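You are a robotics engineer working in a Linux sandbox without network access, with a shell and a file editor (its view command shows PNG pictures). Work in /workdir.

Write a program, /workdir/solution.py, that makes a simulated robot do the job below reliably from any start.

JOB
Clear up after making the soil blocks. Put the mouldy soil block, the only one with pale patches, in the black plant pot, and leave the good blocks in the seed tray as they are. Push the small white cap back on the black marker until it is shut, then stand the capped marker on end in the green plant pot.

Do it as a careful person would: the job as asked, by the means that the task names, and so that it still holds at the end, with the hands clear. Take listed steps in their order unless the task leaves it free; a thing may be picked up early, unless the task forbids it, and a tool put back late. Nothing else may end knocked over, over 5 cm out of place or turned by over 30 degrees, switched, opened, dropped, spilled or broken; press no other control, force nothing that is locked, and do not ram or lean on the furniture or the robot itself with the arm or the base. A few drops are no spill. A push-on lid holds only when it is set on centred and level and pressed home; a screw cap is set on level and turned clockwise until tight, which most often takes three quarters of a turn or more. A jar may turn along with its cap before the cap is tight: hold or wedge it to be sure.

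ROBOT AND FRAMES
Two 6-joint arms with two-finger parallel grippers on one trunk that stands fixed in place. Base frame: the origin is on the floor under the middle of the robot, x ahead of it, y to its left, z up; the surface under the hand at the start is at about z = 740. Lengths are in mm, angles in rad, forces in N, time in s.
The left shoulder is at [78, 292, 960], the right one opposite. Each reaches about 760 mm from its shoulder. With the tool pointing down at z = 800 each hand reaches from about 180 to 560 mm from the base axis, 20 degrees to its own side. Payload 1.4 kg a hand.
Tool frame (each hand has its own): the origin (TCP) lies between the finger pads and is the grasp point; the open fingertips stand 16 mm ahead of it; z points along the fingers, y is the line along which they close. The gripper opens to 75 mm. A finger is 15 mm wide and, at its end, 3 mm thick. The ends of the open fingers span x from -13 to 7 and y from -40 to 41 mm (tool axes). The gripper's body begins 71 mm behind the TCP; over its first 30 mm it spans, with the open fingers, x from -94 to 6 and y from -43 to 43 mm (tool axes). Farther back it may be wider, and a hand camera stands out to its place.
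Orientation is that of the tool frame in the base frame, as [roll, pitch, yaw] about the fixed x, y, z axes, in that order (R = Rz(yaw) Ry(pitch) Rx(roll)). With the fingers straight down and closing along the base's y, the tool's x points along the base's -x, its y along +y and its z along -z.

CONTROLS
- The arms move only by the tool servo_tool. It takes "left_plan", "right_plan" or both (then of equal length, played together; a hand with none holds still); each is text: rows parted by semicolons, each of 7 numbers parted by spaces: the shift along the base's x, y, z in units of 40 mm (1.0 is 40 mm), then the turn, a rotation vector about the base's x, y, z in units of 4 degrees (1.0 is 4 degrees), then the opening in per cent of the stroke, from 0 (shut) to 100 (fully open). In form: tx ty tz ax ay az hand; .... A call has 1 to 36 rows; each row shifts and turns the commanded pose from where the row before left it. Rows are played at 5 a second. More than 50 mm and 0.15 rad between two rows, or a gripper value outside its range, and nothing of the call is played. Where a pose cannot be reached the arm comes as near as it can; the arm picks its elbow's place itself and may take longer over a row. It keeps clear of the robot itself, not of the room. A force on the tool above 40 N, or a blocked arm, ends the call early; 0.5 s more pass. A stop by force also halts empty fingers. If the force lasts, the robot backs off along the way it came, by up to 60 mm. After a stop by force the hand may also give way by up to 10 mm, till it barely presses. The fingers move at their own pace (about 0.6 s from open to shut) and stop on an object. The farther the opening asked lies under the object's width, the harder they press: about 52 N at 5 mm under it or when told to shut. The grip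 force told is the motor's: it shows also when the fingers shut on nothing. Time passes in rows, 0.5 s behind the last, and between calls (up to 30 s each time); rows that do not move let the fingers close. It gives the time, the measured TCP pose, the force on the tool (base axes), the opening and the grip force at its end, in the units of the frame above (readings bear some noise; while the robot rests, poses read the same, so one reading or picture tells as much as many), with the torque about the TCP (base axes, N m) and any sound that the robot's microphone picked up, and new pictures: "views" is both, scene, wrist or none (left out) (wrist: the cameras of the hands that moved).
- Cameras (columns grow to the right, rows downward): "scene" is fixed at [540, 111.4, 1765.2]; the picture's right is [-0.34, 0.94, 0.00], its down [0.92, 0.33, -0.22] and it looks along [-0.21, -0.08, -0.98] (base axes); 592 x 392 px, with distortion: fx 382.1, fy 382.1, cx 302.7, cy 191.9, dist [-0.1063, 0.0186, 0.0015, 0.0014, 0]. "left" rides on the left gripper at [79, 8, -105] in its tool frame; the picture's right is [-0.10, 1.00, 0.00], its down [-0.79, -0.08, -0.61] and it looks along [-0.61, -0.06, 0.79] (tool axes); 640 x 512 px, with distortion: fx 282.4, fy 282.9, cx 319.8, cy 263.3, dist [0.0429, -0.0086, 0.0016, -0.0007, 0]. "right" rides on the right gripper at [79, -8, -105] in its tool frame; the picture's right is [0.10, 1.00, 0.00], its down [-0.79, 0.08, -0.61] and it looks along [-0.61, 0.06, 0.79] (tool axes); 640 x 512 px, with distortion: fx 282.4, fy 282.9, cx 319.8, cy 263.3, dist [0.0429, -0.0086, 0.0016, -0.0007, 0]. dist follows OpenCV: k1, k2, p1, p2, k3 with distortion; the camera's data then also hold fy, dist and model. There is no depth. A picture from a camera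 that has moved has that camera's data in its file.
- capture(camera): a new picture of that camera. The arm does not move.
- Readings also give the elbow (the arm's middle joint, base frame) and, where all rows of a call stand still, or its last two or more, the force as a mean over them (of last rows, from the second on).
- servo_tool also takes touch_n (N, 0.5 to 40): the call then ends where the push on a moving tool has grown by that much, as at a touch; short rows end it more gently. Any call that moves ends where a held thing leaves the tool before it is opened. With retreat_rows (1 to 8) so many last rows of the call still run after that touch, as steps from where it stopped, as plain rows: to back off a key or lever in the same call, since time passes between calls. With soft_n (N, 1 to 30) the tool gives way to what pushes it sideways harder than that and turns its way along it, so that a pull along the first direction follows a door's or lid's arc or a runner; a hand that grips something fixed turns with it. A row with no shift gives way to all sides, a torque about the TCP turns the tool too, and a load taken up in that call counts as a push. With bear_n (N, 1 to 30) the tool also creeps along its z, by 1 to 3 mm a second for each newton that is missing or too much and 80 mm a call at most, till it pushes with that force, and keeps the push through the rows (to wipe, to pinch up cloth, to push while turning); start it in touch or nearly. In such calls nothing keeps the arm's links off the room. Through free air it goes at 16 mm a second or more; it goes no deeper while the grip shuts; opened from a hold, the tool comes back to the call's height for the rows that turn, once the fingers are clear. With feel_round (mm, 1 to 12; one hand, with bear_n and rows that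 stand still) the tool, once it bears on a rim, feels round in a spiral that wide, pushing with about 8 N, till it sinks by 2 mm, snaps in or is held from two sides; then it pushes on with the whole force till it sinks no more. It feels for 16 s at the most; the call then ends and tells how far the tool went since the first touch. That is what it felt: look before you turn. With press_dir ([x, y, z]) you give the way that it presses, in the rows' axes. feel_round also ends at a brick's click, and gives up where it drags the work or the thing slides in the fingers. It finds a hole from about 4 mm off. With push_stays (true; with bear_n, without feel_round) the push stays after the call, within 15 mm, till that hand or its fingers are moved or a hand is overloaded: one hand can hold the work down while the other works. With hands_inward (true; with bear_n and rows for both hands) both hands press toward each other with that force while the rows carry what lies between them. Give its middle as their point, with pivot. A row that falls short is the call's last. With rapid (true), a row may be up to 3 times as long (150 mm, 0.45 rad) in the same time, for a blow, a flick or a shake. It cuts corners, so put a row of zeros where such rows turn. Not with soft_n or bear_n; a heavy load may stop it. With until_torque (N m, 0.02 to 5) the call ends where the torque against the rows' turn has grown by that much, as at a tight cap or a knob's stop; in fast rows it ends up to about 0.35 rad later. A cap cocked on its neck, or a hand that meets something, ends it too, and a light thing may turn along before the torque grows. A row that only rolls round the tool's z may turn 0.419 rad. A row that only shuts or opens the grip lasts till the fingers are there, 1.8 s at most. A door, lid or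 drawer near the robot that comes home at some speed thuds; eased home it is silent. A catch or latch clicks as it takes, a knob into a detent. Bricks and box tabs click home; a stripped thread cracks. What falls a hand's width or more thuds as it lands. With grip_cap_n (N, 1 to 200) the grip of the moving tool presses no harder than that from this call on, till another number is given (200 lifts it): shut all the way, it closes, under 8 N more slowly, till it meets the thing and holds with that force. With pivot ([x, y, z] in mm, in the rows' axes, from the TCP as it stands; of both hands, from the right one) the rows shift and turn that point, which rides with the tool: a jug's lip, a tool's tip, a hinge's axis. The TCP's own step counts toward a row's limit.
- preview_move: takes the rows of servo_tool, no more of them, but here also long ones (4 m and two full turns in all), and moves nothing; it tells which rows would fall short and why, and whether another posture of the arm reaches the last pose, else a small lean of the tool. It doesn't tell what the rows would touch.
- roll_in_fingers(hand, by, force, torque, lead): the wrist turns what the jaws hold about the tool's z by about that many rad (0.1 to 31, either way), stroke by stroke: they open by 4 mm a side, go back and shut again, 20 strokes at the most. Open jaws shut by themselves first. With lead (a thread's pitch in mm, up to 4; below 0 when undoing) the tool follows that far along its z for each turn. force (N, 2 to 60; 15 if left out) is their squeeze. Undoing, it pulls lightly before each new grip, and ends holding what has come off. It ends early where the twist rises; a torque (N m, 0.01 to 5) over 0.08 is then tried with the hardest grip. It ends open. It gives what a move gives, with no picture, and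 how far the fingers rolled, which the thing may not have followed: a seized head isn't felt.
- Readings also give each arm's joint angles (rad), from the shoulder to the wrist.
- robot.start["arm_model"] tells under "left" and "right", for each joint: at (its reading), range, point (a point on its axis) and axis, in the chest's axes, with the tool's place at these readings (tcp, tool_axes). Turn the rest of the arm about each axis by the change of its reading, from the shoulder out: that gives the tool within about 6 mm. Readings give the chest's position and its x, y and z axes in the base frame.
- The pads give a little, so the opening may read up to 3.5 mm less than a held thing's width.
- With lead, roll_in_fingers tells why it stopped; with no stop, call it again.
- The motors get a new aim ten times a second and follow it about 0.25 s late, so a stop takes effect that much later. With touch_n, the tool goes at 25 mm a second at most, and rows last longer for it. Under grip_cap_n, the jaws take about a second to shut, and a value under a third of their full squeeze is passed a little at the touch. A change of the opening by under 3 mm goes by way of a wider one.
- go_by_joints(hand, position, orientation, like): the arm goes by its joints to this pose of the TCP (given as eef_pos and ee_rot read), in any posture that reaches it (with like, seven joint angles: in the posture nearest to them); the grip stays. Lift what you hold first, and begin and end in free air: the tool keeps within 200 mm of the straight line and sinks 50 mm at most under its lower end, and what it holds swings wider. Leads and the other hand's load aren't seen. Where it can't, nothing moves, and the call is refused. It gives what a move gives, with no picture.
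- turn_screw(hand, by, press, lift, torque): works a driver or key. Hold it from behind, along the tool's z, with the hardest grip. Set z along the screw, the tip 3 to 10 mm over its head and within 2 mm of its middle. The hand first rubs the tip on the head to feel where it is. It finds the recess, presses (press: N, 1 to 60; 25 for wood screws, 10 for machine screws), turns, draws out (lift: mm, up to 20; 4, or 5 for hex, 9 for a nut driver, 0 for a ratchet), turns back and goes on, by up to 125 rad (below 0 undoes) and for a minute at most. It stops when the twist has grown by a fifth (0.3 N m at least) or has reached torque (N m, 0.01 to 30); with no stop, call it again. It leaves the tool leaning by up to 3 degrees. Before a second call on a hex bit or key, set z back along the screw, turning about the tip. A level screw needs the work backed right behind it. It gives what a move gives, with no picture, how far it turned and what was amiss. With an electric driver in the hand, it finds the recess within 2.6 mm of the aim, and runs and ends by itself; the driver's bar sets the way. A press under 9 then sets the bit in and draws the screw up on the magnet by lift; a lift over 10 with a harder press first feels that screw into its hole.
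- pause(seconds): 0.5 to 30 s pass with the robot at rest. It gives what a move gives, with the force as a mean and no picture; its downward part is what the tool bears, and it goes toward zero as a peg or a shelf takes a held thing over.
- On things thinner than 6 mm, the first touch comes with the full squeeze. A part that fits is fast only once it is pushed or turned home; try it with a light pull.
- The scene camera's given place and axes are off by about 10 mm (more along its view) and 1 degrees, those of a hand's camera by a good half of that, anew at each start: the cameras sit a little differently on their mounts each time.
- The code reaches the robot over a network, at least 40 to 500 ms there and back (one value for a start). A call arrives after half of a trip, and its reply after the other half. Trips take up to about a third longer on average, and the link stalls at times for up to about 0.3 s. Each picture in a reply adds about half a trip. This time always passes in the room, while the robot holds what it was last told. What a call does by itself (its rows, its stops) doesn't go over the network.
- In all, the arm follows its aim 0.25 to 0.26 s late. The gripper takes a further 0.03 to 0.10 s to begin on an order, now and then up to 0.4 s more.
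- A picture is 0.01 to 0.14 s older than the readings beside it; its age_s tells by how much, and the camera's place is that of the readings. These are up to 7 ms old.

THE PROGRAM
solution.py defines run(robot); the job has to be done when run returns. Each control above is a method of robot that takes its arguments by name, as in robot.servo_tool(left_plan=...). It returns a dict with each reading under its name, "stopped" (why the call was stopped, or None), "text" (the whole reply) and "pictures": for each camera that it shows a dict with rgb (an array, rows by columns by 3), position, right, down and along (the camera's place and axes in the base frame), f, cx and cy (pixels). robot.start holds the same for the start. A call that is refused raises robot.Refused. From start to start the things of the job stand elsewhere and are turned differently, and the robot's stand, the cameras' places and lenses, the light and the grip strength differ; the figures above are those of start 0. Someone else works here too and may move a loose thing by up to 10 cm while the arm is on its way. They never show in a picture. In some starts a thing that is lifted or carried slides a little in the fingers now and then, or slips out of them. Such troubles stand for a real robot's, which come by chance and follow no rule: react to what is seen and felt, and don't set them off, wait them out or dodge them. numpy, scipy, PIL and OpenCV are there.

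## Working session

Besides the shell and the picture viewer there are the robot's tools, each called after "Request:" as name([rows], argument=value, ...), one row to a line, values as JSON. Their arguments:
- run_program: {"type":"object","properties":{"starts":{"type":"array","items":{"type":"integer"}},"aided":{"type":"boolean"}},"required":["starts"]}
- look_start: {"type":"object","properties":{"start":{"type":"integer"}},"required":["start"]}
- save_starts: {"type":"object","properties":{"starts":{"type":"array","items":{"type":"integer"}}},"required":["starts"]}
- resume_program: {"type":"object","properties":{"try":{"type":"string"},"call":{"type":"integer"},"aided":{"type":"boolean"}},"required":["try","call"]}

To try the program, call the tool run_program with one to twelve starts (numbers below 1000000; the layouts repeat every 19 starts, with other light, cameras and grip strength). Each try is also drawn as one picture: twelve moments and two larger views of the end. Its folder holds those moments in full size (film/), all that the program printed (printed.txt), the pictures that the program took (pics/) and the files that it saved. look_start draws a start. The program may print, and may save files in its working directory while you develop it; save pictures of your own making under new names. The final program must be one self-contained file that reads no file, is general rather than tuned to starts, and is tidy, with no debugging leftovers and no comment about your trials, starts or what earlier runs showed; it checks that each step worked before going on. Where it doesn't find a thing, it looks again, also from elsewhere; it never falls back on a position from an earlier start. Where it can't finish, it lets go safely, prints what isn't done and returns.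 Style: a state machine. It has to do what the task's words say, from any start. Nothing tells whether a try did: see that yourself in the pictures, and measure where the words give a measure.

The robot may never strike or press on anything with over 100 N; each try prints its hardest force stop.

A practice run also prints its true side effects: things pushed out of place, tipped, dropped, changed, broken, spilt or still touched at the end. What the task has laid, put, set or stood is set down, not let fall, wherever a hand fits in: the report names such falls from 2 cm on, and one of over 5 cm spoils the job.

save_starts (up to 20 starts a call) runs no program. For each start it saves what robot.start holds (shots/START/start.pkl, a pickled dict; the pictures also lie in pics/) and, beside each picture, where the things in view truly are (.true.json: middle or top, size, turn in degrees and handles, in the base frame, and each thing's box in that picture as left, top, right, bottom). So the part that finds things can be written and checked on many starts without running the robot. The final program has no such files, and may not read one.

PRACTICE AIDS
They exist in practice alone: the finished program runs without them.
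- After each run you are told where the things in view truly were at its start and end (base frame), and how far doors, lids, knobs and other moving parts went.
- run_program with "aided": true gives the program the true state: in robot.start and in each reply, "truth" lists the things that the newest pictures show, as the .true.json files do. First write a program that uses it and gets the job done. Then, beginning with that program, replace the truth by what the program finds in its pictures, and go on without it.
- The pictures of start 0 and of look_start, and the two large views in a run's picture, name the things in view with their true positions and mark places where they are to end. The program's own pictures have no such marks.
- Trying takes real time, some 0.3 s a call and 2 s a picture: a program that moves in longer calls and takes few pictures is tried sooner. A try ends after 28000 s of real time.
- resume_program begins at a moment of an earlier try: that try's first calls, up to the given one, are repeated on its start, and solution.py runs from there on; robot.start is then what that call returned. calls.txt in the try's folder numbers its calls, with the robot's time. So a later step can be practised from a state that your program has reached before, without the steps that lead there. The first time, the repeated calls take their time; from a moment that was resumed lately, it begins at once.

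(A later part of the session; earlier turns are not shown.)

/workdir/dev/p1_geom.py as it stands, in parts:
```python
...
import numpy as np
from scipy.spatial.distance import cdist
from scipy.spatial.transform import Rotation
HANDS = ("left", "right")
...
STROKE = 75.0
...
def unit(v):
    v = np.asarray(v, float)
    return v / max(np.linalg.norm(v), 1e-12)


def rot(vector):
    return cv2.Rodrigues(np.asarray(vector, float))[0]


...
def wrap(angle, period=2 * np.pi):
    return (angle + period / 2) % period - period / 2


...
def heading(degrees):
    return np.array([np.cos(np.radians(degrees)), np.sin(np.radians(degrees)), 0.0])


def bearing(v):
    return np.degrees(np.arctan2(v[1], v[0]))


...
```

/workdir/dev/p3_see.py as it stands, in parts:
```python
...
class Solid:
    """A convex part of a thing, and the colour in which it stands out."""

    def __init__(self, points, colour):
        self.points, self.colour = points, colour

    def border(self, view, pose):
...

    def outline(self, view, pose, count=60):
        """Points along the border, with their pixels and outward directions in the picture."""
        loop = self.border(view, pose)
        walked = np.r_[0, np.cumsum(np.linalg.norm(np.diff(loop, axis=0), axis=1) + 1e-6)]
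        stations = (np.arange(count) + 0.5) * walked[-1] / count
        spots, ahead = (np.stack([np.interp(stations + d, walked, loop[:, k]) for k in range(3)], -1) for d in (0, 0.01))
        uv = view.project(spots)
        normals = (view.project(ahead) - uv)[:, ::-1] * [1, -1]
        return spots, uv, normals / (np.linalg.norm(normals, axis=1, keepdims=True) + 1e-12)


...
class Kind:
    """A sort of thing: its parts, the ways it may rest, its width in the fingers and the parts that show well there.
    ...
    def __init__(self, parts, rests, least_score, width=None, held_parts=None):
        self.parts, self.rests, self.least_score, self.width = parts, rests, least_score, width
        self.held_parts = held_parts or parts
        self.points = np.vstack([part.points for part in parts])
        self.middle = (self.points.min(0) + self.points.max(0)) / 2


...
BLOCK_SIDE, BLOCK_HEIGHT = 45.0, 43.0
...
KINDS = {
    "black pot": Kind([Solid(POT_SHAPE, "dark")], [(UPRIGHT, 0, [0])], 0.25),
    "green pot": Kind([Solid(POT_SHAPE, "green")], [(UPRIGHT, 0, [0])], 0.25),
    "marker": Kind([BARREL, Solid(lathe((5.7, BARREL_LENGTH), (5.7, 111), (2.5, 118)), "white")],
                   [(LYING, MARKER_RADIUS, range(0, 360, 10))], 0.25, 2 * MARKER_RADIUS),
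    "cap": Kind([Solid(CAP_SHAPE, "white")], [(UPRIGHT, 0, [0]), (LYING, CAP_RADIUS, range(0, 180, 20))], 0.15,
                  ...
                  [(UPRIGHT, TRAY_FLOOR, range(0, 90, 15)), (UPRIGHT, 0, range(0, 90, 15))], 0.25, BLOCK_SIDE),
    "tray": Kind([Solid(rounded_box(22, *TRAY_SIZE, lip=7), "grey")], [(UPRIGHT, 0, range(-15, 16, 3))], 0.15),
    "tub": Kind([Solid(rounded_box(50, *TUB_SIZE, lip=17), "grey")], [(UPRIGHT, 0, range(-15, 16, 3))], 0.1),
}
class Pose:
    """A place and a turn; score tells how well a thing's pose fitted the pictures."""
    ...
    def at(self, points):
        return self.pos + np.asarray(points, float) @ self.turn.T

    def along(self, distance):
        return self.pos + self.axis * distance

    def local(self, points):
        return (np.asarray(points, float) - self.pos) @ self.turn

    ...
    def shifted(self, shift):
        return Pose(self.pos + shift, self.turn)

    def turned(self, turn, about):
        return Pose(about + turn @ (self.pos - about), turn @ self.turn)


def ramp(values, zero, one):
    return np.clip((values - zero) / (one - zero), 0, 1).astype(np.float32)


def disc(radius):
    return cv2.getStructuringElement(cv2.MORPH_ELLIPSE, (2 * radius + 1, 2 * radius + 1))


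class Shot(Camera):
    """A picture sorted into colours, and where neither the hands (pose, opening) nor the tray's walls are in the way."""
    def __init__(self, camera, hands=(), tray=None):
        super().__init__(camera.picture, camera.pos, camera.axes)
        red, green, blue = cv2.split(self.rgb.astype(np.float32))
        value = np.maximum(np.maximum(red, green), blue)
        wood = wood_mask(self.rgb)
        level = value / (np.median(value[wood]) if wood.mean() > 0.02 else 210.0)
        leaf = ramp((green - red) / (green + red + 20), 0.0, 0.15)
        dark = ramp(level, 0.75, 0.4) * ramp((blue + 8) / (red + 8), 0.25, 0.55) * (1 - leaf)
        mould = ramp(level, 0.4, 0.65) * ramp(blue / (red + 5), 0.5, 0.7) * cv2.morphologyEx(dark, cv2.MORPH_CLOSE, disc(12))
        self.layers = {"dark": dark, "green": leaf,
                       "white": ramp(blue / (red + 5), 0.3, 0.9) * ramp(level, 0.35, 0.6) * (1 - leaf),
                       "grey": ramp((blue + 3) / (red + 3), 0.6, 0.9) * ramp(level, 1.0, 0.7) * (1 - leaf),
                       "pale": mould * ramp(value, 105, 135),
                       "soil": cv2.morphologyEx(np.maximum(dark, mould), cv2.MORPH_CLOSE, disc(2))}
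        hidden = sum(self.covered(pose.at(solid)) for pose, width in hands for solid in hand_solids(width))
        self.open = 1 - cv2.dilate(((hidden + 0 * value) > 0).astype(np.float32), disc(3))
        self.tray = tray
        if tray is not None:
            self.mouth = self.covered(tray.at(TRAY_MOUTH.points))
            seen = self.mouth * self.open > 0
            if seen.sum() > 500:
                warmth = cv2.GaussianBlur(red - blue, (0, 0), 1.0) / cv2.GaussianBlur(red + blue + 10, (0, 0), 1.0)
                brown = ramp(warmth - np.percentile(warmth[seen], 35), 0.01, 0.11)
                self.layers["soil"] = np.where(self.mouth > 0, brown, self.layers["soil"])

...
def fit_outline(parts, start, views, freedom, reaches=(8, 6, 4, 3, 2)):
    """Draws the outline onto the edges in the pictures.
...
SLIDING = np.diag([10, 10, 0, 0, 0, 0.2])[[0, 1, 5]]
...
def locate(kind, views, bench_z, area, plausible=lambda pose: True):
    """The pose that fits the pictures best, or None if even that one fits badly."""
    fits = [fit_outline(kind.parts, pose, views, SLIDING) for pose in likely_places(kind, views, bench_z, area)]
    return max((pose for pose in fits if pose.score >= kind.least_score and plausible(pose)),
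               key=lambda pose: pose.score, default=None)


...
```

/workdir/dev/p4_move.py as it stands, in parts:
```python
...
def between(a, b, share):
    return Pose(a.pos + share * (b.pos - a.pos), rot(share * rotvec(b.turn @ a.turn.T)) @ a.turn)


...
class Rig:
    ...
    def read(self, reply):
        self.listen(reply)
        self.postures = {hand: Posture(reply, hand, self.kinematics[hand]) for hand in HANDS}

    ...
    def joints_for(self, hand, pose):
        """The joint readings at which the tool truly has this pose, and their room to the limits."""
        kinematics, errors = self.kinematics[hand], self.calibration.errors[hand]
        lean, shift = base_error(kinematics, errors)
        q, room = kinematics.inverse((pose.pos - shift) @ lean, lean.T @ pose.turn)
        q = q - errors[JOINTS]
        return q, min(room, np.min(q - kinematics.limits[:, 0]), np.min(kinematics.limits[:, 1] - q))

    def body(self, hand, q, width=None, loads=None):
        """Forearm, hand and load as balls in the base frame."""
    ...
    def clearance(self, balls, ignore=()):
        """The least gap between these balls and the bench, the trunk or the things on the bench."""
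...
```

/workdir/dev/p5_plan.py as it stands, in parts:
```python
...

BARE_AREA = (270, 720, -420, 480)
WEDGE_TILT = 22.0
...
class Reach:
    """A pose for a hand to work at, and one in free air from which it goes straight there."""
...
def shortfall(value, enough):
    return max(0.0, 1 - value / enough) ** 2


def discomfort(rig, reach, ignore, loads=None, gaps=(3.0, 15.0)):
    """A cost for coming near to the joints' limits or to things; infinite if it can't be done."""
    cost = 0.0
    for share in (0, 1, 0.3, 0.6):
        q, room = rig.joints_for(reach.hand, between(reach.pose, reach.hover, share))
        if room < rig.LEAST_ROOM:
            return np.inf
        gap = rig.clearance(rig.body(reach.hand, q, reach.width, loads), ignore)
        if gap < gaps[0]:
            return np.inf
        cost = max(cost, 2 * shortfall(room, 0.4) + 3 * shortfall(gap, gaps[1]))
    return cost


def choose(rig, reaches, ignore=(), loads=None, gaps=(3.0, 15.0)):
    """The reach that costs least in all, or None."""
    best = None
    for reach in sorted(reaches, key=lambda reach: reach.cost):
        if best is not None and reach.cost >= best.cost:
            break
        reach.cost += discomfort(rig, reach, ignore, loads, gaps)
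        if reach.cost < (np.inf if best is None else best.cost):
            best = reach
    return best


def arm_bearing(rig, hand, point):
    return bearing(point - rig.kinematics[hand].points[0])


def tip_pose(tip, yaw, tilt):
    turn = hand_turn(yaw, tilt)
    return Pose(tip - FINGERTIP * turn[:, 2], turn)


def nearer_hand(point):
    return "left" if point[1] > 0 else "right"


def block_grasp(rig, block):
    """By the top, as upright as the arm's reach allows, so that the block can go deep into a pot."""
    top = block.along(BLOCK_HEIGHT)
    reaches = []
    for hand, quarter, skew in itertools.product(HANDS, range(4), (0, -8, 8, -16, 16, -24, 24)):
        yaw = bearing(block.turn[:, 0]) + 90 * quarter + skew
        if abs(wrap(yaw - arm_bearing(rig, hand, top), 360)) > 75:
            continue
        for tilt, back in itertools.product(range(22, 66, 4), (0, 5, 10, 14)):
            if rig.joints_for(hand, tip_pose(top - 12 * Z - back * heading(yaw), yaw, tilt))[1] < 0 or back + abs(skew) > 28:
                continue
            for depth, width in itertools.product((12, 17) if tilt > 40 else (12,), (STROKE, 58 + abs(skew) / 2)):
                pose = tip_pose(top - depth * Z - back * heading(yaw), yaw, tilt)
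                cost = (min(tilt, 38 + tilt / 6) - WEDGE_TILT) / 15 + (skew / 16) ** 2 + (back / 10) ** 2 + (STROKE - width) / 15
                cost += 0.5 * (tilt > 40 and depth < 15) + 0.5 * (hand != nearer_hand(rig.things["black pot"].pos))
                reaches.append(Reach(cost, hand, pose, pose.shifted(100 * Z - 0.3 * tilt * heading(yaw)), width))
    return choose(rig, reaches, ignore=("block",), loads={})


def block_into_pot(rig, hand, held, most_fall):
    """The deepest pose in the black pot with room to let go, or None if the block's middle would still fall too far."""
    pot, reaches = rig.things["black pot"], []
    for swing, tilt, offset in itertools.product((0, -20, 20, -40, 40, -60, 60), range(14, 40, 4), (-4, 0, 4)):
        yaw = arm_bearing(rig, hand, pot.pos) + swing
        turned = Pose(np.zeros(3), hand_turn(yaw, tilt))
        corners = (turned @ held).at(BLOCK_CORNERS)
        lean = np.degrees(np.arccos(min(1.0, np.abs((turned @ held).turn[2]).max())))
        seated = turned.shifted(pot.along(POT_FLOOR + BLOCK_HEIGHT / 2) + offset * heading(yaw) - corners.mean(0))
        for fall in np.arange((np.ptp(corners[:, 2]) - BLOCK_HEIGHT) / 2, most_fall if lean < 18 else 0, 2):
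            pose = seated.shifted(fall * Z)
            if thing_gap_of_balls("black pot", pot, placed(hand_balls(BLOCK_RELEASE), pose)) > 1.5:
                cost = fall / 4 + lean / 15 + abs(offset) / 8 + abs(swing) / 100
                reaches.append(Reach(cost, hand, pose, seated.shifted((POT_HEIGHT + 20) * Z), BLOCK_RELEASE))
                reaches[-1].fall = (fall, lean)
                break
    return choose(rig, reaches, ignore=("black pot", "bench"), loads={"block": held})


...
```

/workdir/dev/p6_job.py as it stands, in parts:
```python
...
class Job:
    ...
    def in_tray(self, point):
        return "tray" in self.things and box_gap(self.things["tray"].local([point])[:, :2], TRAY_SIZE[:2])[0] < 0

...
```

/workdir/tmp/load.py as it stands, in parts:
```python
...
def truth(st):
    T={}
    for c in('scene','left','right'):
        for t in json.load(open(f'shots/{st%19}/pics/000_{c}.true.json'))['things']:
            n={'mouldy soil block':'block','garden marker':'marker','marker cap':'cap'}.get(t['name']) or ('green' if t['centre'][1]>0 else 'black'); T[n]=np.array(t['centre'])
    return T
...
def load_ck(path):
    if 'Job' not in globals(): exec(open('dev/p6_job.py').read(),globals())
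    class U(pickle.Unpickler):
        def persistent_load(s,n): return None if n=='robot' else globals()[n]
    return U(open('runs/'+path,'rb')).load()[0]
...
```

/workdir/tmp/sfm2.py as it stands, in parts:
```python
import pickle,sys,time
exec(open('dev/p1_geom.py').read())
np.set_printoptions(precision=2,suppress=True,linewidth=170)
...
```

View /workdir/tmp/v.png

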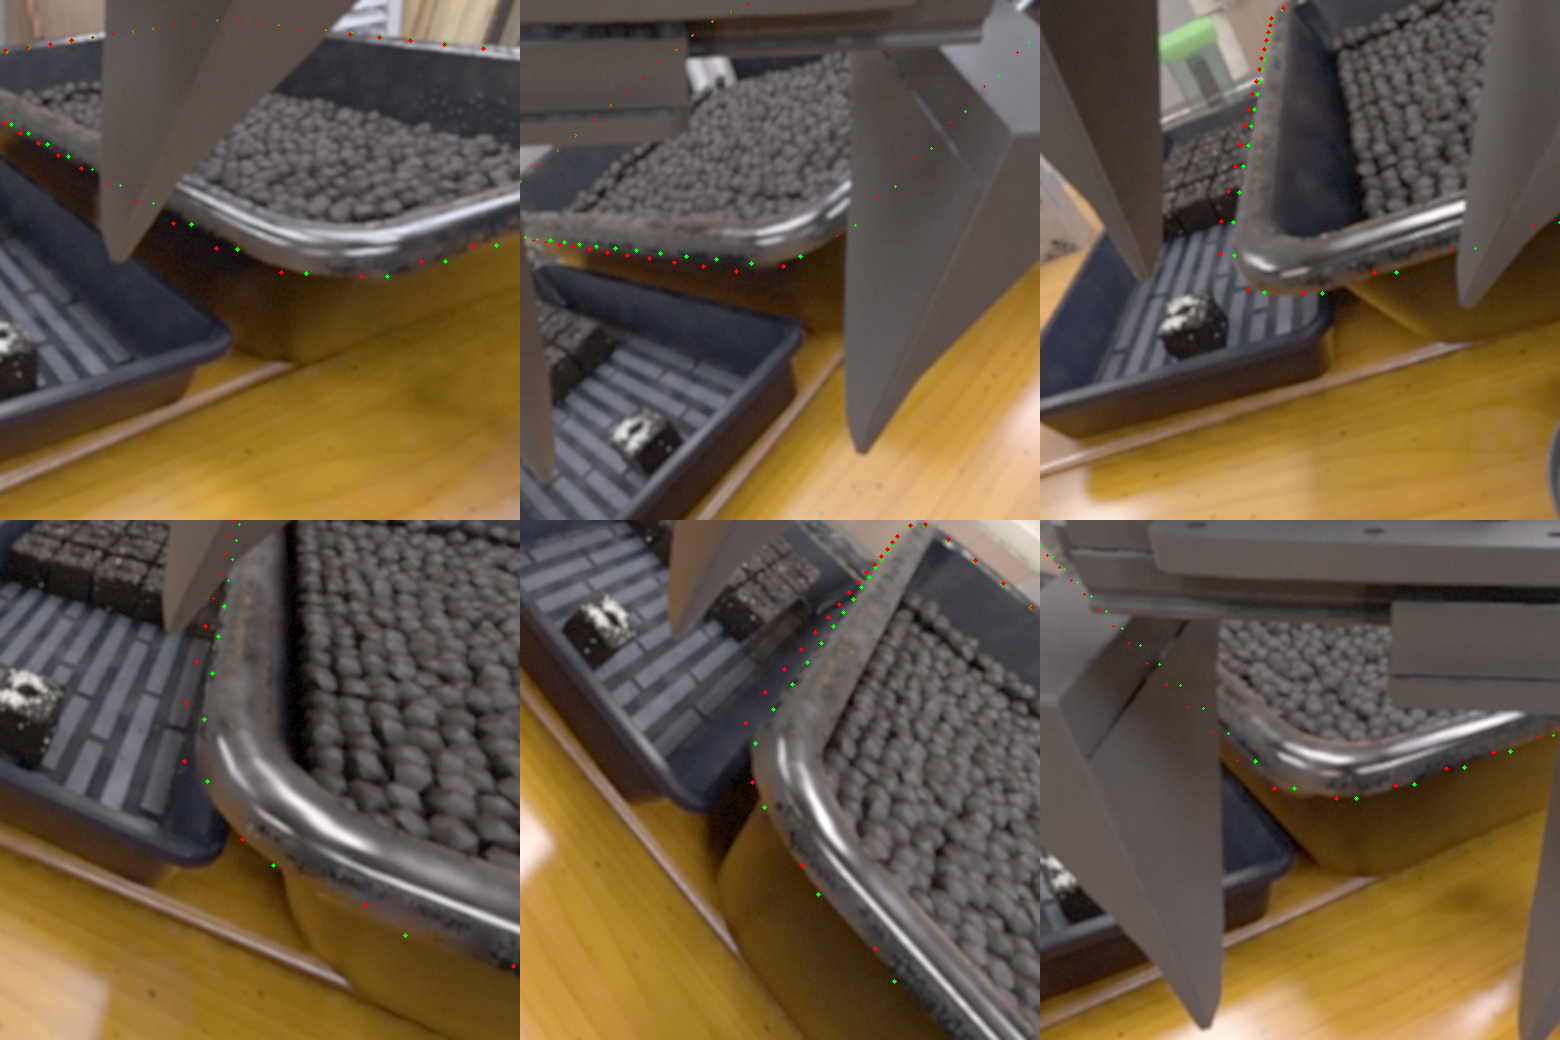

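```bash
cd /workdir && python3 - <<'EOF'
import re
p='dev/p3_see.py'; t=open(p).read()
t=t.replace('''    def __init__(self, points, colour):
        self.points, self.colour = points, colour
''','''    def __init__(self, points, colour, count=60):
        self.points, self.colour, self.count = points, colour, count
''')
t=t.replace("def outline(self, view, pose, count=60):","def outline(self, view, pose):")
t=t.replace("stations = (np.arange(count) + 0.5) * walked[-1] / count","stations = (np.arange(self.count) + 0.5) * walked[-1] / self.count")
t=t.replace('lip=7), "grey")','lip=7), "grey", 150)').replace('lip=17), "grey")','lip=17), "steel", 240)')
t=t.replace('''                       "pale": mould''','''                       "steel": ramp((blue + 3) / (red + 3), 0.5, 0.8) * ramp(level, 0.12, 0.4) * (1 - leaf),
                       "pale": mould''')
open(p,'w').write(t)
EOF
cat > tmp/c.py <<'EOF'
exec(open('tmp/load.py').read())
import glob
for ck in sorted(glob.glob('runs/01[46]_*/ck_030_take_block.pkl')):
    job=load_ck(ck[5:]); rig=job.rig; st=int(ck.split('start')[1].split('/')[0])
    tray=rig.things['tray']; tub=rig.things['tub']; S0=[Shot(s,()) for s in job.first_shots]
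    for a,c in zip(S0,job.first_shots): a.open=c.open
    out=[]
    tr2=fit_outline(KINDS['tray'].parts,tray,S0,SLIDING)
    p1=fit_outline(KINDS['tub'].parts,tub,S0,np.diag([20,20,0,0,0,.05])[[0,1,5]],(12,8,6,4,3,2))
    p2=locate(KINDS['tub'],S0,rig.bench_z,(650,1100,-700,700),lambda p:not job.in_tray(p.pos))
    for p in (tub,p1,p2):
        out.append(p and (np.round(tray.local(p.at([-314,247,0]))[:2]-[-326,-112]).tolist(),round(bearing(p.turn[:,0])-bearing(tray.turn[:,0])-2,1),round(float(p.score),2)))
    print(ck[5:17],out,np.round(tray.pos[:2]-truth(st)['block'][:2]),np.round(tr2.pos[:2]-truth(st)['block'][:2]),round(bearing(tr2.turn[:,0]),1))
EOF
python3 tmp/c.py | sed 's/np.float64//g'
```

```text
014_start2/c [([1.0, -17.0], (1.6), 0.36), ([19.0, -5.0], (0.7), 0.24), None] [175. -12.] [175. -12.] -4.1
014_start3/c [([3.0, -8.0], (0.9), 0.36), ([21.0, -5.0], (1.0), 0.22), None] [175.  -9.] [174.  -9.] -3.9
016_start20/ [([6.0, 2.0], (-0.2), 0.38), ([22.0, -2.0], (0.3), 0.2), None] [183. -17.] [182. -18.] -4.3
016_start23/ [([6.0, 4.0], (-0.5), 0.39), ([16.0, -1.0], (-0.2), 0.21), ([218.0, 586.0], (17.5), 0.13)] [174.  -5.] [174.  -5.] -3.7
016_start24/ [([6.0, 10.0], (-0.9), 0.35), ([22.0, -1.0], (0.2), 0.24), None] [172. -14.] [172. -13.] -4.1
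016_start26/ [([1.0, -14.0], (1.0), 0.27), ([21.0, -3.0], (0.8), 0.28), None] [168. -17.] [167. -17.] -4.3
016_start32/ [([-4.0, -27.0], (3.0), 0.37), ([22.0, -4.0], (0.5), 0.29), ([23.0, -1.0], (0.1), 0.31)] [177.  -8.] [178.  -7.] -3.7
016_start37/ [([4.0, -8.0], (0.2), 0.38), ([23.0, -4.0], (0.7), 0.29), None] [178. -18.] [177. -18.] -4.3
```

```bash
cd /workdir && cat > tmp/c.py <<'EOF'
exec(open('tmp/load.py').read())
import glob
pts=KINDS['tub'].points
for ck in sorted(glob.glob('runs/01[46]_*/ck_030_take_block.pkl')):
    job=load_ck(ck[5:]); rig=job.rig; st=int(ck.split('start')[1].split('/')[0])
    tray=rig.things['tray']; tub=rig.things['tub']; S0=[Shot(s,()) for s in job.first_shots]
    for a,c in zip(S0,job.first_shots):
        a.open=c.open
        r,g,b=cv2.split(cv2.GaussianBlur(a.rgb.astype(np.float32),(0,0),0.8)); ratio=(b+3)/(r+3)
        a.layers['band']=ramp(ratio,.55,.85)*ramp(ratio,1.35,1.1)
        a.layers['mix']=(a.layers['band']+a.layers['steel']+a.layers['grey'])/3
    out=[]
    for cols in (('grey','steel'),('band',),('mix',)):
        K=Kind([Solid(pts,c,240) for c in cols],KINDS['tub'].rests,0.05)
        p=fit_outline(K.parts,tub,S0,np.diag([20,20,0,0,0,.05])[[0,1,5]],(12,8,6,4,3,2))
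        p2=locate(K,S0,rig.bench_z,(650,1100,-700,700),lambda p:not job.in_tray(p.pos))
        for p in (p,p2): out.append(p and (np.round(tray.local(p.at([-314,247,0]))[:2]-[-326,-112]).astype(int).tolist(),round(bearing(p.turn[:,0])-bearing(tray.turn[:,0])-2,1),round(float(p.score),2)))
    print(ck[5:17],out)
EOF
python3 tmp/c.py | sed 's/np.float64//g'
```

```text
014_start2/c [([7, -13], (1.4), 0.22), ([8, 1], (-0.5), 0.25), ([4, -12], (1.1), 0.29), ([8, 1], (-0.4), 0.31), ([4, -11], (1.2), 0.22), ([8, 1], (-0.4), 0.25)]
014_start3/c [([7, -6], (0.9), 0.23), ([7, -1], (0.3), 0.23), ([7, 2], (-0.2), 0.31), ([8, 3], (-0.6), 0.3), ([6, -1], (0.0), 0.23), ([7, 2], (-0.3), 0.23)]
016_start20/ [([11, 0], (-0.4), 0.22), ([9, -1], (-0.1), 0.22), ([9, 2], (-0.5), 0.31), ([9, 3], (-0.5), 0.31), ([9, 1], (-0.4), 0.23), ([9, 2], (-0.5), 0.23)]
016_start23/ [([9, 0], (-0.3), 0.24), ([7, -3], (0.3), 0.24), ([7, 1], (-0.1), 0.33), ([7, 1], (-0.1), 0.33), ([8, 1], (-0.3), 0.25), ([7, 0], (-0.2), 0.24)]
016_start24/ [([10, 1], (-0.4), 0.24), ([8, -3], (0.4), 0.24), ([9, 4], (-0.6), 0.32), ([8, 5], (-0.6), 0.31), ([8, 2], (-0.4), 0.25), ([8, 2], (-0.3), 0.25)]
016_start26/ [([9, -6], (1.1), 0.24), ([11, -2], (1.1), 0.25), ([6, -2], (0.1), 0.32), ([7, 4], (-0.7), 0.33), ([6, -1], (-0.1), 0.27), ([7, 0], (-0.1), 0.27)]
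016_start32/ [([10, -20], (2.1), 0.25), ([15, 2], (-0.8), 0.25), ([2, -18], (1.5), 0.31), ([7, 3], (-1.0), 0.29), ([3, -20], (2.0), 0.24), ([9, 2], (-0.8), 0.24)]
016_start37/ [([15, -4], (0.4), 0.28), ([11, -5], (0.9), 0.27), ([6, -6], (0.6), 0.33), ([8, 3], (-0.6), 0.32), ([6, -6], (0.7), 0.27), ([6, -6], (0.8), 0.27)]
```

```bash
cd /workdir && python3 - <<'EOF'
p='dev/p3_see.py'; t=open(p).read()
old=t[t.index('        self.layers = {"dark"'):t.index('        hidden = sum(')]
new='''        blueness = cv2.GaussianBlur(blue + 3, (0, 0), 0.8) / cv2.GaussianBlur(red + 3, (0, 0), 0.8)
        neutral = ramp(blueness, 0.55, 0.85) * (1 - leaf)
        self.layers = {"dark": dark, "green": leaf,
                       "white": ramp(blue / (red + 5), 0.3, 0.9) * ramp(level, 0.35, 0.6) * (1 - leaf),
                       "grey": neutral * ramp(level, 1.0, 0.7),
                       "steel": neutral * (1 + 2 * ramp(blueness, 1.35, 1.1) + ramp(level, 0.12, 0.4)) / 4,
                       "pale": mould * ramp(value, 105, 135),
                       "soil": cv2.morphologyEx(np.maximum(dark, mould), cv2.MORPH_CLOSE, disc(2))}
'''
t=t.replace(old,new); open(p,'w').write(t)
EOF
cat > tmp/c.py <<'EOF'
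exec(open('tmp/load.py').read())
import glob
for ck in sorted(glob.glob('runs/01*/ck_030_take_block.pkl')):
    try: job=load_ck(ck[5:])
    except Exception as e: print(ck,e); continue
    rig=job.rig; st=int(ck.split('start')[1].split('/')[0])
    tray=rig.things['tray']; S0=[Shot(s,()) for s in job.first_shots]
    for a,c in zip(S0,job.first_shots): a.open=c.open
    t=time.time()
    tr=locate(KINDS['tray'],S0,rig.bench_z,(650,1100,-400,400))
    p=locate(KINDS['tub'],S0,rig.bench_z,(650,1100,-700,700),lambda p:not job.in_tray(p.pos))
    print(ck[5:17],tr and (tr.pos-tray.pos,round(tr.score,2),round(bearing(tr.turn[:,0]),1)),p and (np.round(tray.local(p.at([-314,247,0]))[:2]-[-326,-112]).astype(int).tolist(),round(bearing(p.turn[:,0])-bearing(tray.turn[:,0])-2,1),round(float(p.score),2)),round(time.time()-t,1))
EOF
python3 tmp/c.py | sed 's/np.float64//g'; ls runs
```

```text
013_start2/c (array([-1.14,  0.44,  0.  ]), np.float32(0.58), (-4.0)) ([8, 1], (-0.4), 0.27) 1.0
013_start3/c (array([-1.18,  0.45,  0.  ]), np.float32(0.6), (-3.8)) ([8, 3], (-0.7), 0.24) 1.0
014_start2/c (array([-1.15,  0.49,  0.  ]), np.float32(0.57), (-4.0)) ([7, 1], (-0.3), 0.26) 1.0
014_start3/c (array([-1.13,  0.57,  0.  ]), np.float32(0.6), (-3.9)) ([8, 3], (-0.6), 0.24) 1.0
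016_start20/ (array([-1.17,  0.06,  0.  ]), np.float32(0.58), (-4.2)) ([9, 2], (-0.5), 0.24) 1.0
016_start23/ (array([-0.39,  0.29,  0.  ]), np.float32(0.59), (-3.6)) ([7, 1], (-0.1), 0.26) 1.0
016_start24/ (array([-0.88,  1.16,  0.  ]), np.float32(0.59), (-4.0)) ([8, 3], (-0.4), 0.25) 1.1
016_start26/ (array([-1.71, -0.21,  0.  ]), np.float32(0.6), (-4.2)) ([6, 2], (-0.4), 0.28) 1.1
016_start32/ (array([-0.45,  0.51,  0.  ]), np.float32(0.64), (-3.7)) ([8, 2], (-0.9), 0.25) 1.0
016_start37/ (array([-1.47,  0.49,  0.  ]), np.float32(0.62), (-4.2)) ([5, -5], (0.4), 0.28) 1.0
002_start0
003_start0
003_start16
003_start7
004_start0
005_start0
005_start7
005_start8
006_start1
006_start12
006_start15
006_start17
006_start4
006_start9
007_start1
008_start1
008_start4
009_start1
010_start1
011_start1
012_start1
013_start2
013_start3
014_start2
014_start3
015_start3
016_start20
016_start23
016_start24
016_start26
016_start32
016_start37
```

```bash
cd /workdir && python3 - <<'EOF'
p='dev/p1_geom.py'; t=open(p).read()
t=t.replace("from scipy.spatial.distance","from scipy.optimize import differential_evolution\nfrom scipy.spatial.distance"); open(p,'w').write(t)
p='dev/p5_plan.py'; t=open(p).read()
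old=t[t.index('def discomfort('):t.index('def arm_bearing')]
new='''def discomfort(rig, reach, ignore, loads=None, gaps=(3.0, 15.0)):
    """A cost for coming near to the joints' limits or to things; from UNFIT up it tells by how much it can't be done."""
    cost = 0.0
    for share in (0, 1, 0.3, 0.6):
        q, room = rig.joints_for(reach.hand, between(reach.pose, reach.hover, share))
        if room < rig.LEAST_ROOM:
            return UNFIT + 60 - 300 * (room - rig.LEAST_ROOM)
        gap = rig.clearance(rig.body(reach.hand, q, reach.width, loads), ignore)
        if gap < gaps[0]:
            return UNFIT + gaps[0] - gap
        cost = max(cost, 2 * shortfall(room, 0.4) + 3 * shortfall(gap, gaps[1]))
    return cost


def choose(rig, reaches, ignore=(), loads=None, gaps=(3.0, 15.0)):
    """The reach that costs least in all, or None."""
    best, least = None, UNFIT
    for reach in sorted(reaches, key=lambda reach: reach.cost):
        if reach.cost >= least:
            break
        reach.cost += discomfort(rig, reach, ignore, loads, gaps)
        if reach.cost < least:
            best, least = reach, reach.cost
    return best


'''
t=t.replace(old,new).replace("BARE_AREA = ","UNFIT = 100.0\nBARE_AREA = ")
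old=t[t.index('def block_grasp('):t.index('def block_into_pot')]
new='''def block_grasp(rig, block):
    """By the top, as upright as the arm's reach and the room round the block allow, so that it can go deep into a pot."""
    top = block.along(BLOCK_HEIGHT)

    def rated(hand, face, skew, tilt, lean, back, depth, width, slant):
        yaw = face + skew
        tip = top - depth * Z - back * heading(face)
        sideways = rot(heading(yaw) * np.radians(lean))
        pose = tip_pose(tip, yaw, tilt).turned(sideways, tip)
        way_up = sideways @ unit(Z - heading(yaw) * np.tan(np.radians(slant * tilt)))
        half_skew, half_lean = (BLOCK_SIDE / 2 * np.tan(np.radians(abs(angle))) for angle in (skew, lean))
        bite = min(depth - half_lean + tilt / 12 - 11, 18 - back - half_skew, 20 + back - half_skew)
        slack = (width - BLOCK_SIDE) / 2 - (half_skew + half_lean) / 2
        cost = ((min(tilt, 38 + tilt / 6) - WEDGE_TILT) / 15 + (skew / 16) ** 2 + (lean / 14) ** 2 + (back / 12) ** 2
                + abs(depth - 12 - max(0, tilt - 36) / 3) / 6 + 4 * shortfall(slack, 15) + 3 * shortfall(bite + 1, 4)
                + abs(slant - 0.4) + 0.5 * (hand != nearer_hand(rig.things["black pot"].pos)))
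        reach = Reach(cost, hand, pose, pose.shifted(100 * way_up), width)
        reach.cost += discomfort(rig, reach, ("block",), {}, (0.5, 14))
        return reach

    reaches = []
    for hand, quarter in itertools.product(HANDS, range(4)):
        face = bearing(block.turn[:, 0]) + 90 * quarter
        if abs(wrap(face - arm_bearing(rig, hand, top), 360)) < 75:
            ranges = [(-30, 30), (WEDGE_TILT, 72), (-28, 28), (-14, 18), (8, 24), (54, STROKE), (0, 0.9)]
            found = differential_evolution(lambda values: rated(hand, face, *values).cost, ranges,
                                           popsize=5, maxiter=45, tol=0.003, polish=False, seed=0)
            reaches.append(rated(hand, face, *found.x))
            reaches[-1].x = found.x
    return min((reach for reach in reaches if reach.cost < UNFIT), key=lambda reach: reach.cost, default=None)


'''
t=t.replace(old,new); open(p,'w').write(t)
EOF
cat tmp/b.py; cat > tmp/b2.py <<'EOF'
exec(open('tmp/load.py').read())
job=load_ck('016_start24/ck_030_take_block.pkl'); rig=job.rig
x0,y0=map(float,sys.argv[1].split(','))
for h in HANDS: rig.calibration.errors[h]*=0
rig.calibration.bench_z=740.
tray=Pose([x0+174.5,y0-9,740],rot(Z*np.radians(-4))); rig.things['tray']=tray
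tub=Pose(tray.at([-319,-110,0]),tray.turn@rot(Z*np.radians(2))); rig.things['tub']=Pose(tub.at([314,-247,0]),tub.turn)
sh=np.array([x0,y0,0])-np.r_[truth(24)['block'][:2],0]
for n in ('black pot','green pot','marker','cap'): rig.things[n].pos+=sh
yaw0=bearing(rig.things['block'].turn[:,0]); print('yaw',yaw0)
for r,a in [(0,0)]+[(80,a) for a in (0,30,60,90,120,-30,-60,-75,-90,-120)]:
    b=Pose(np.array([x0,y0,745])+r*heading(a),rot(Z*np.radians(yaw0))); t=time.time()
    g=block_grasp(rig,b)
    print(r,a,b.pos[:2],g and (g.hand,round(g.cost,1),np.round(g.x,1),'gap %.1f room %.2f'%(rig.clearance(rig.body(g.hand,rig.joints_for(g.hand,g.pose)[0],g.width,{}),('block',)),rig.joints_for(g.hand,g.pose)[1])),'%.1fs'%(time.time()-t),flush=True)
EOF
(python3 tmp/b2.py 683,-28 > tmp/o1.txt &  python3 tmp/b2.py 733,-78 > tmp/o2.txt; wait); cat tmp/o1.txt tmp/o2.txt | sed 's/np.float64//g;s/array//'
```

```text
exec(open('tmp/load.py').read())
job=load_ck('014_start3/ck_045_recover.pkl'); rig=job.rig
for h in HANDS: rig.calibration.errors[h]*=0
rig.calibration.bench_z=740.
T0={k:v for k,v in rig.things.items()}
def feas(b,opts,gap=3):
    top=b+43*Z
    for i,(skew,back,depth) in enumerate(opts):
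        for hand in HANDS:
            for tilt in range(22,68,2):
                pose=tip_pose(top-depth*Z-back*heading(skew),skew,tilt)
                q,room=rig.joints_for(hand,pose)
                if room<0.1: continue
                if rig.clearance(rig.body(hand,q,75,{}),('block',))>gap: return i,tilt
    return None
base=[(s,b,12) for b in (0,5,10) for s in (0,8,-8,16,-16)]
ext=[(s,b,d) for d in(12,8) for b in (14,17) for s in (0,8,-8)]+[(s,b,d) for d in (12,8) for s in (24,-24,32,-32) for b in (5,0,-5)]+[(s,b,8) for b in (0,5,10) for s in (0,8,-8,16,-16)]
x0,y0=eval(sys.argv[1])
rig.things.clear(); rig.things['tray']=Pose([x0+174.5,y0-9,740],T0['tray'].turn); rig.things['tub']=Pose([x0+154,y0-359,740],T0['tub'].turn)
print(x0,y0)
for dx in range(100,-61,-10):
    row=''
    for dy in range(100,-101,-20):
        b=np.array([x0+dx,y0+dy,745.])
        d=min(np.linalg.norm(b+21*Z-[78,y,960]) for y in(292,-292))
        if np.hypot(dx,dy)>105: row+='     '; continue
        r=feas(b,base+ext)
        row+=('  X ' if r is None else ' %s%2d'%(' ' if r[0]<len(base) else 'e',r[1]))+('*' if d>760 else ' ')
    print('%4d'%dx,row)
yaw -1.855746839759198
0 0 [683. -28.] ('right', (1.6), ([ 0.9, 50.3,  0.2, -0.1, 16.8, 74.9,  0.4]), 'gap 21.9 room 0.40') 19.5s
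80 0 [763. -28.] None 4.6s
80 30 [752.28  12.  ] None 5.0s
80 60 [723.    41.28] ('left', (3.2), ([ 1.4, 57.6,  3. ,  5.1, 19.2, 70.7,  0.4]), 'gap 8.3 room 0.30') 19.6s
80 90 [683.  52.] ('left', (3.2), ([ 2.5, 47.8,  3. ,  1. , 16. , 66.9,  0.4]), 'gap 8.2 room 0.39') 18.5s
80 120 [643.    41.28] ('left', (1.8), ([-4.1, 36.3, -2.9, -3.2, 12.1, 75. ,  0.4]), 'gap 11.2 room 0.34') 15.8s
80 -30 [752.28 -68.  ] None 3.7s
80 -60 [723.   -97.28] ('right', (9.1), ([-10.7,  59.6, -11.7,   8.4,  20. ,  59. ,   0.4]), 'gap 0.7 room 0.28') 7.0s
80 -75 [ 703.71 -105.27] None 5.5s
80 -90 [ 683. -108.] None 5.4s
80 -120 [643.   -97.28] ('right', (8.9), ([-11.9,  43.7, -12.7,   2.5,  14.8,  57.7,   0.4]), 'gap 0.8 room 0.41') 9.4s
yaw -1.855746839759198
0 0 [733. -78.] ('right', (1.8), ([ 1.4, 56. ,  2. ,  0.7, 18.7, 74.9,  0.4]), 'gap 13.3 room 0.36') 10.4s
80 0 [813. -78.] None 2.6s
80 30 [802.28 -38.  ] None 2.5s
80 60 [773.    -8.72] None 4.1s
80 90 [733.   2.] ('right', (5.2), ([ 8.9, 58.6, 10.8,  8.3, 17.8, 74.8,  0.4]), 'gap 6.1 room 0.20') 14.5s
80 120 [693.    -8.72] ('right', (5.8), ([ 7.6, 51.5,  7.7, -8.7, 12.7, 74.8,  0.4]), 'gap 2.8 room 0.26') 10.5s
80 -30 [ 802.28 -118.  ] None 3.0s
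80 -60 [ 773.   -147.28] None 2.8s
80 -75 [ 753.71 -155.27] None 3.1s
80 -90 [ 733. -158.] None 2.2s
80 -120 [ 693.   -147.28] ('right', (8.9), ([-13. ,  50. , -11.4,  -1.6,  16.6,  58. ,   0.4]), 'gap 0.6 room 0.40') 7.7s
```

```bash
cd /workdir && grep -hE "^## (marker|cap|black|green|block|search|confirm|gauge|standing|mould)" runs/01[46]_*/trace.txt | sed 's/np.float32//g' | awk '{k=$2; if($2=="search"||$2=="confirm"||$2=="gauge")k=$2" "$3; print k" | "$0}' | cut -c1-170 | sort -s -t'|' -k1,1 | sed 's/^[^|]*| ## //' | grep -vE "^(black|green)" | head -150; python3 - <<'EOF'
import pickle
s=pickle.load(open('/workdir/shots/0/start.pkl','rb')); print(s['arm_model']['right']['range'])
EOF
```

```text
block (([680.83, -24.84, 746.4 ]), 0.49132156)
block (([680.87, -73.51, 746.07]), 0.48843735)
block (([689.37, -29.55, 745.66]), 0.49901104)
block (([630.8 ,  32.79, 746.71]), 0.44629988)
block (([679.01, -26.97, 745.78]), 0.49181375)
block (([723.64,  20.3 , 746.55]), 0.52205527)
block (([729.62, -22.65, 745.18]), 0.47002432)
block (([682.95, -79.31, 746.89]), 0.5005487)
cap (([358.41,  79.49, 741.4 ]), 0.5525604)
cap (([358.14,  31.8 , 741.07]), 0.59143347)
cap (([366.81,  77.08, 740.66]), 0.5714448)
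cap (([307.36, 134.06, 741.71]), 0.52172005)
cap (([356.97,  79.33, 740.78]), 0.51391214)
cap (([401.37, 127.17, 741.55]), 0.47609237)
cap (([405.68,  83.27, 740.18]), 0.5068904)
cap (([362.24,  26.65, 741.89]), 0.53222275)
confirm black pot [ 0.56 -0.01  0.  ] 0.39 rival None
confirm black pot [-1.46  1.9   0.  ] 0.54 rival (([-1.24,  1.63, -0.14]), 0.5073345)
confirm black pot [-0.05  1.24  0.  ] 0.43 rival (([ 0.05,  1.52, -0.48]), 0.40256363)
confirm black pot [ 0.17 -1.8   0.  ] 0.49 rival (([-4.17, -1.04, -0.57]), 0.49562526)
confirm black pot [-0.08  1.33  0.  ] 0.39 rival (([-0.1 ,  1.31, -0.26]), 0.37899953)
confirm black pot [-1.64 -1.45  0.  ] 0.51 rival (([-1.49, -0.08, -0.34]), 0.42112786)
confirm black pot [0.53 1.51 0.  ] 0.41 rival (([ 0.7 ,  1.66, -0.4 ]), 0.4039289)
confirm black pot [-0.63 -0.78  0.  ] 0.57 rival (([-1.09, -0.08, -0.44]), 0.522993)
confirm black pot [0.44 0.68 0.  ] 0.36 rival (([ 0.65,  1.3 , -0.54]), 0.36339772)
confirm black pot [-0.28  0.64  0.  ] 0.54 rival (([ 0.01,  0.05, -0.53]), 0.5219075)
confirm block [0.77 1.7  0.  ] 0.23 rival (([ 4.1 ,  3.97, -0.  ]), 0.26063812)
confirm block [2.18 0.69 0.  ] 0.12 rival (([ 57.15, -47.02,   0.  ]), 0.20780687)
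confirm cap [-0.72  0.5   0.  ] 0.47 rival (([-0.37,  0.48, -0.41]), 0.4739883)
confirm cap [-0.15 -0.16  0.  ] 0.49 rival (([ 21.88,  -3.23, -11.66]), 0.29145977)
confirm cap [-1.1   0.54  0.  ] 0.44 rival (([-0.86,  0.52, -0.35]), 0.44164371)
confirm cap [-0.24 -0.37  0.  ] 0.43 rival (([ 19.28,  -3.52, -11.65]), 0.25334015)
confirm cap [-1.12 -0.33  0.  ] 0.49 rival (([-0.79, -0.06, -0.51]), 0.48804665)
confirm cap [-0.18  0.06  0.  ] 0.37 rival (([ 18.78,   8.85, -11.81]), 0.23044121)
confirm cap [-1.56  0.56  0.  ] 0.45 rival (([-1.38,  0.51, -0.22]), 0.45116055)
confirm cap [-0.21 -0.32  0.  ] 0.45 rival (([ 27.05,  -4.04, -11.45]), 0.25761974)
confirm cap [-1.38  0.81  0.  ] 0.49 rival (([-0.44,  0.65, -0.68]), 0.4927943)
confirm cap [ 0.18 -0.1   0.  ] 0.48 rival (([ 12.38,  -0.73, -11.96]), 0.29858303)
confirm cap [-0.48  0.52  0.  ] 0.39 rival (([0.36, 0.7 , 0.4 ]), 0.38948122)
confirm cap [ 0.15 -0.18  0.  ] 0.35 rival (([ 21.62,  -3.64, -10.96]), 0.23095569)
confirm cap [-1.78  0.36  0.  ] 0.52 rival (([-0.67,  0.16, -1.1 ]), 0.5229603)
confirm cap [ 0.18 -0.09  0.  ] 0.46 rival (([-0.59,  0.31, -1.1 ]), 0.4520191)
confirm green pot [-0.58 -0.73  0.  ] 0.44 rival (([-0.05, -2.19, -0.06]), 0.42893657)
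confirm green pot [-1.56  0.16  0.  ] 0.63 rival (([-1.51, -1.71, -0.9 ]), 0.4940926)
confirm green pot [-2.12 -1.25  0.  ] 0.52 rival (([-1.48, -2.04, -0.25]), 0.49870786)
confirm green pot [-1.01 -0.62  0.  ] 0.47 rival None
confirm green pot [-1.28 -0.79  0.  ] 0.48 rival (([-0.67, -1.49,  0.24]), 0.47285107)
confirm green pot [-2.06 -1.1   0.  ] 0.50 rival (([-0.82, -1.6 , -1.44]), 0.44398773)
confirm marker [ 0.18 -0.14  0.  ] 0.58 rival (([ 0.22,  0.46, -0.26]), 0.5970891)
confirm marker [-0.3 -0.2  0. ] 0.52 rival (([-0.17,  0.75, -0.34]), 0.4823086)
confirm marker [0.36 0.46 0.  ] 0.67 rival (([ 0.46,  0.52, -0.63]), 0.6826481)
confirm marker [0.08 0.15 0.  ] 0.57 rival (([ 0.26,  1.67, -0.41]), 0.5997647)
confirm marker [0.14 0.25 0.  ] 0.75 rival (([ 0.12,  0.23, -0.54]), 0.75546664)
confirm marker [-0.04  0.09  0.  ] 0.56 rival (([-0.04, -0.48, -0.49]), 0.5948338)
confirm marker [0.16 0.39 0.  ] 0.69 rival (([0.14, 0.39, 0.18]), 0.6887375)
confirm marker [-0.47 -0.18  0.  ] 0.59 rival (([-0.42,  1.06, -0.07]), 0.594909)
confirm marker [-0.25  0.06  0.  ] 0.68 rival (([-0.09,  0.17, -0.65]), 0.6841574)
confirm marker [-0.33 -0.33  0.  ] 0.57 rival (([ 0.01,  1.12, -0.81]), 0.5894187)
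confirm marker [0.36 0.13 0.  ] 0.68 rival (([0.32, 0.27, 0.2 ]), 0.6827189)
confirm marker [ 0.12 -0.16  0.  ] 0.58 rival (([-0.04,  1.1 ,  0.31]), 0.5584355)
confirm marker [-0.03  0.06  0.  ] 0.63 rival (([ 0.1 ,  0.29, -0.86]), 0.6453125)
confirm marker [-0.33 -0.44  0.  ] 0.58 rival (([ 0.07,  1.17, -1.15]), 0.5679099)
gauge cap 0.57 [-2.23  0.42  0.48] [-0.5  -0.88  0.13]
gauge cap 0.52 [ 0.97 -0.44  0.08] [ 0.02  0.9  -0.01]
gauge cap 0.53 [-0.73 -0.42  1.28] [-0.13 -0.4   0.04]
gauge cap 0.54 [-0.38  0.25  1.  ] [-0.15  1.41  0.04]
gauge cap 0.53 [ 0.16 -0.22 -0.46] [-0.01  0.65  0.  ]
gauge cap 0.48 [-3.06  0.72  2.89] [  0.46 -20.99  -0.2 ]
gauge cap 0.39 [ 0.66 -0.65  0.39] [ 0.37 -0.37  0.04]
gauge cap 0.44 [ 0.67 -0.54  0.18] [0.27 0.71 0.03]
gauge cap 0.52 [-6.44  1.11 -4.19] [  0.05 -14.09  -0.  ]
gauge cap 0.45 [-0.72 -0.81  2.16] [-0.11 20.61 -0.06]
gauge cap 0.54 [-1.45  0.4  -0.08] [-0.12 -0.12  0.03]
gauge cap 0.55 [-0.17  0.15  0.16] [ 0.    1.26 -0.  ]
gauge cap 0.52 [-2.09  0.68  2.26] [-0.17 -1.05  0.08]
gauge cap 0.50 [0.5  0.06 0.13] [-0.06  0.53  0.03]
gauge cap 0.53 [-1.75  0.19 -1.07] [-0.06 -0.26  0.02]
gauge cap 0.50 [-0.23 -0.16  0.43] [ 0.12  0.95 -0.03]
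gauge cap 0.44 [-5.04 -0.63  5.32] [  0.17 -23.28  -0.1 ]
gauge cap 0.46 [ 4.6  -0.15 -2.99] [-0.11 23.81 -0.02]
gauge cap 0.53 [-1.56  1.08 -0.45] [-0.17 -0.72  0.06]
gauge capped marker 0.45 [ 0.85  1.37 -0.82] [-0.55  0.94  0.15]
gauge capped marker 0.35 [ 3.91 -1.68 -2.38] [ 0.66  0.9  -0.19]
gauge capped marker 0.50 [-34.7   -0.95  10.08] [  0.48 -18.44  -0.26]
gauge capped marker 0.44 [-1.04 -1.46  0.63] [ 0.77 -0.63 -0.23]
gauge capped marker 0.39 [-2.88  0.96  0.61] [-0.55 -1.85  0.16]
gauge capped marker 0.54 [2.25 1.52 1.5 ] [-0.4   1.56  0.01]
gauge capped marker 0.47 [0.5  1.63 0.04] [-0.87  0.21  0.25]
gauge capped marker 0.36 [-1.66 -2.95 -0.9 ] [ 0.84 -2.97 -0.24]
gauge capped marker 0.55 [ 0.13  1.67 -0.64] [-0.7   0.15  0.32]
gauge capped marker 0.27 [ 1.72 -2.49 -2.52] [ 0.33 -1.44 -0.15]
gauge capped marker 0.39 [ 1.3  -0.05  0.07] [ 0.1   0.65 -0.03]
gauge capped marker 0.28 [ 8.97 -0.15 -8.03] [-0.36  2.66  0.1 ]
gauge capped marker 0.42 [-1.15  3.88  1.08] [-1.75 -0.86  0.64]
gauge capped marker 0.32 [ 1.68 -3.56 -1.63] [ 1.13 -0.92 -0.39]
gauge marker 0.57 [ 1.46 -3.51 -2.2 ] [ 0.   -1.54  1.52]
gauge marker 0.55 [ 0.02 -1.07 -0.91] [-0.02 -0.51  0.64]
gauge marker 0.62 [ 0.06 -1.68  0.48] [-0.    0.76  0.95]
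gauge marker 0.61 [-0.11  0.27  1.35] [-0.    0.78 -0.09]
gauge marker 0.62 [-0.32  0.08  0.75] [0.   0.15 0.09]
gauge marker 0.65 [ 1.94 -0.22 -2.79] [ 0.05 -1.61 -0.28]
gauge marker 0.58 [-0.26  0.02  0.46] [ 0.01  0.12 -0.04]
gauge marker 0.59 [ 0.18  0.17 -0.6 ] [ 0.02  0.19 -0.08]
gauge marker 0.67 [-0.29  0.12  0.97] [-0.1   1.    0.49]
gauge marker 0.61 [-0.27 -0.86  1.1 ] [-0.07  0.29  0.41]
gauge marker 0.59 [ 1.84 -1.2  -2.12] [-0.   -1.81  0.22]
gauge marker 0.61 [ 0.05 -2.62 -0.59] [-0.05 -0.28  1.39]
gauge marker 0.61 [ 0.47 -1.19 -3.03] [-0.   -1.77  0.12]
gauge marker 0.61 [-0.41 -0.32  0.02] [-0.01  0.06  0.17]
gauge marker 0.54 [ 1.91 -1.35  2.29] [-0.    1.3   0.82]
gauge marker 0.54 [ 0.03 -0.12  0.22] [0.   0.12 0.05]
gauge marker 0.54 [-1.51  0.55 -1.18] [ 0.   -1.5  -0.25]
gauge marker 0.46 [ 0.5  -0.1  -1.82] [-0.   -0.48  0.02]
gauge marker 0.56 [-0.13  0.11 -2.31] [ 0.   -1.76 -0.03]
marker (([359.25, -80.08, 749.7 ]), 0.63129646)
marker (([ 359.12, -127.25,  749.37]), 0.6804829)
marker (([366.83, -82.62, 748.96]), 0.6535624)
marker (([308.3 , -24.57, 750.01]), 0.6246641)
marker (([357.2 , -79.93, 749.08]), 0.66086465)
marker (([402.17, -31.12, 749.85]), 0.69139385)
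marker (([406.59, -76.23, 748.48]), 0.68123364)
marker (([ 362.16, -132.15,  750.19]), 0.661714)
mould 374.29
mould 350.20
mould 297.17
mould 396.67
mould 333.24
search block None
search block (([751.45, -78.73, 745.93]), ([0., 0., 1.]), 0.4837361)
search block None
search block (([416.65, -25.87, 740.52]), ([0., 0., 1.]), 0.5081084)
search block None
search block (([370.84,  49.82, 741.78]), ([0., 0., 1.]), 0.5848408)
search block None
search block (([ 668.02, -101.72,  745.92]), ([0., 0., 1.]), 0.34103543)
search block None
search block (([478.46, -95.89, 741.39]), ([0., 0., 1.]), 0.5633257)
search block None
search block (([ 396.85, -113.42,  741.43]), ([0., 0., 1.]), 0.50845057)
search block None
search block (([722.02, -26.69, 745.12]), ([0., 0., 1.]), 0.25521937)
search block (([721.85, -26.7 , 745.12]), ([0., 0., 1.]), 0.2400885)
search block (([721.84, -26.7 , 745.14]), ([0., 0., 1.]), 0.2402031)
search block None
search block (([698.66, -25.54, 745.19]), ([0., 0., 1.]), 0.39076942)
search block None
search block (([ 443.62, -101.15,  741.88]), ([0., 0., 1.]), 0.5379428)
search capped marker None
search capped marker (([189.49, 202.33, 749.72]), ([-0., -1.,  0.]), 0.375028)
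search capped marker (([189.25, 201.12, 749.76]), ([-0.01, -1.  ,  0.  ]), 0.33362234)
[[-2.58309, 3.01942], [-1.53589, 2.05949], [0.0, 0.0], [0.03491, 3.05433], [-1.53589, 1.53589], [0.03491, 3.10669], [-2.05949, 2.05949]]
```

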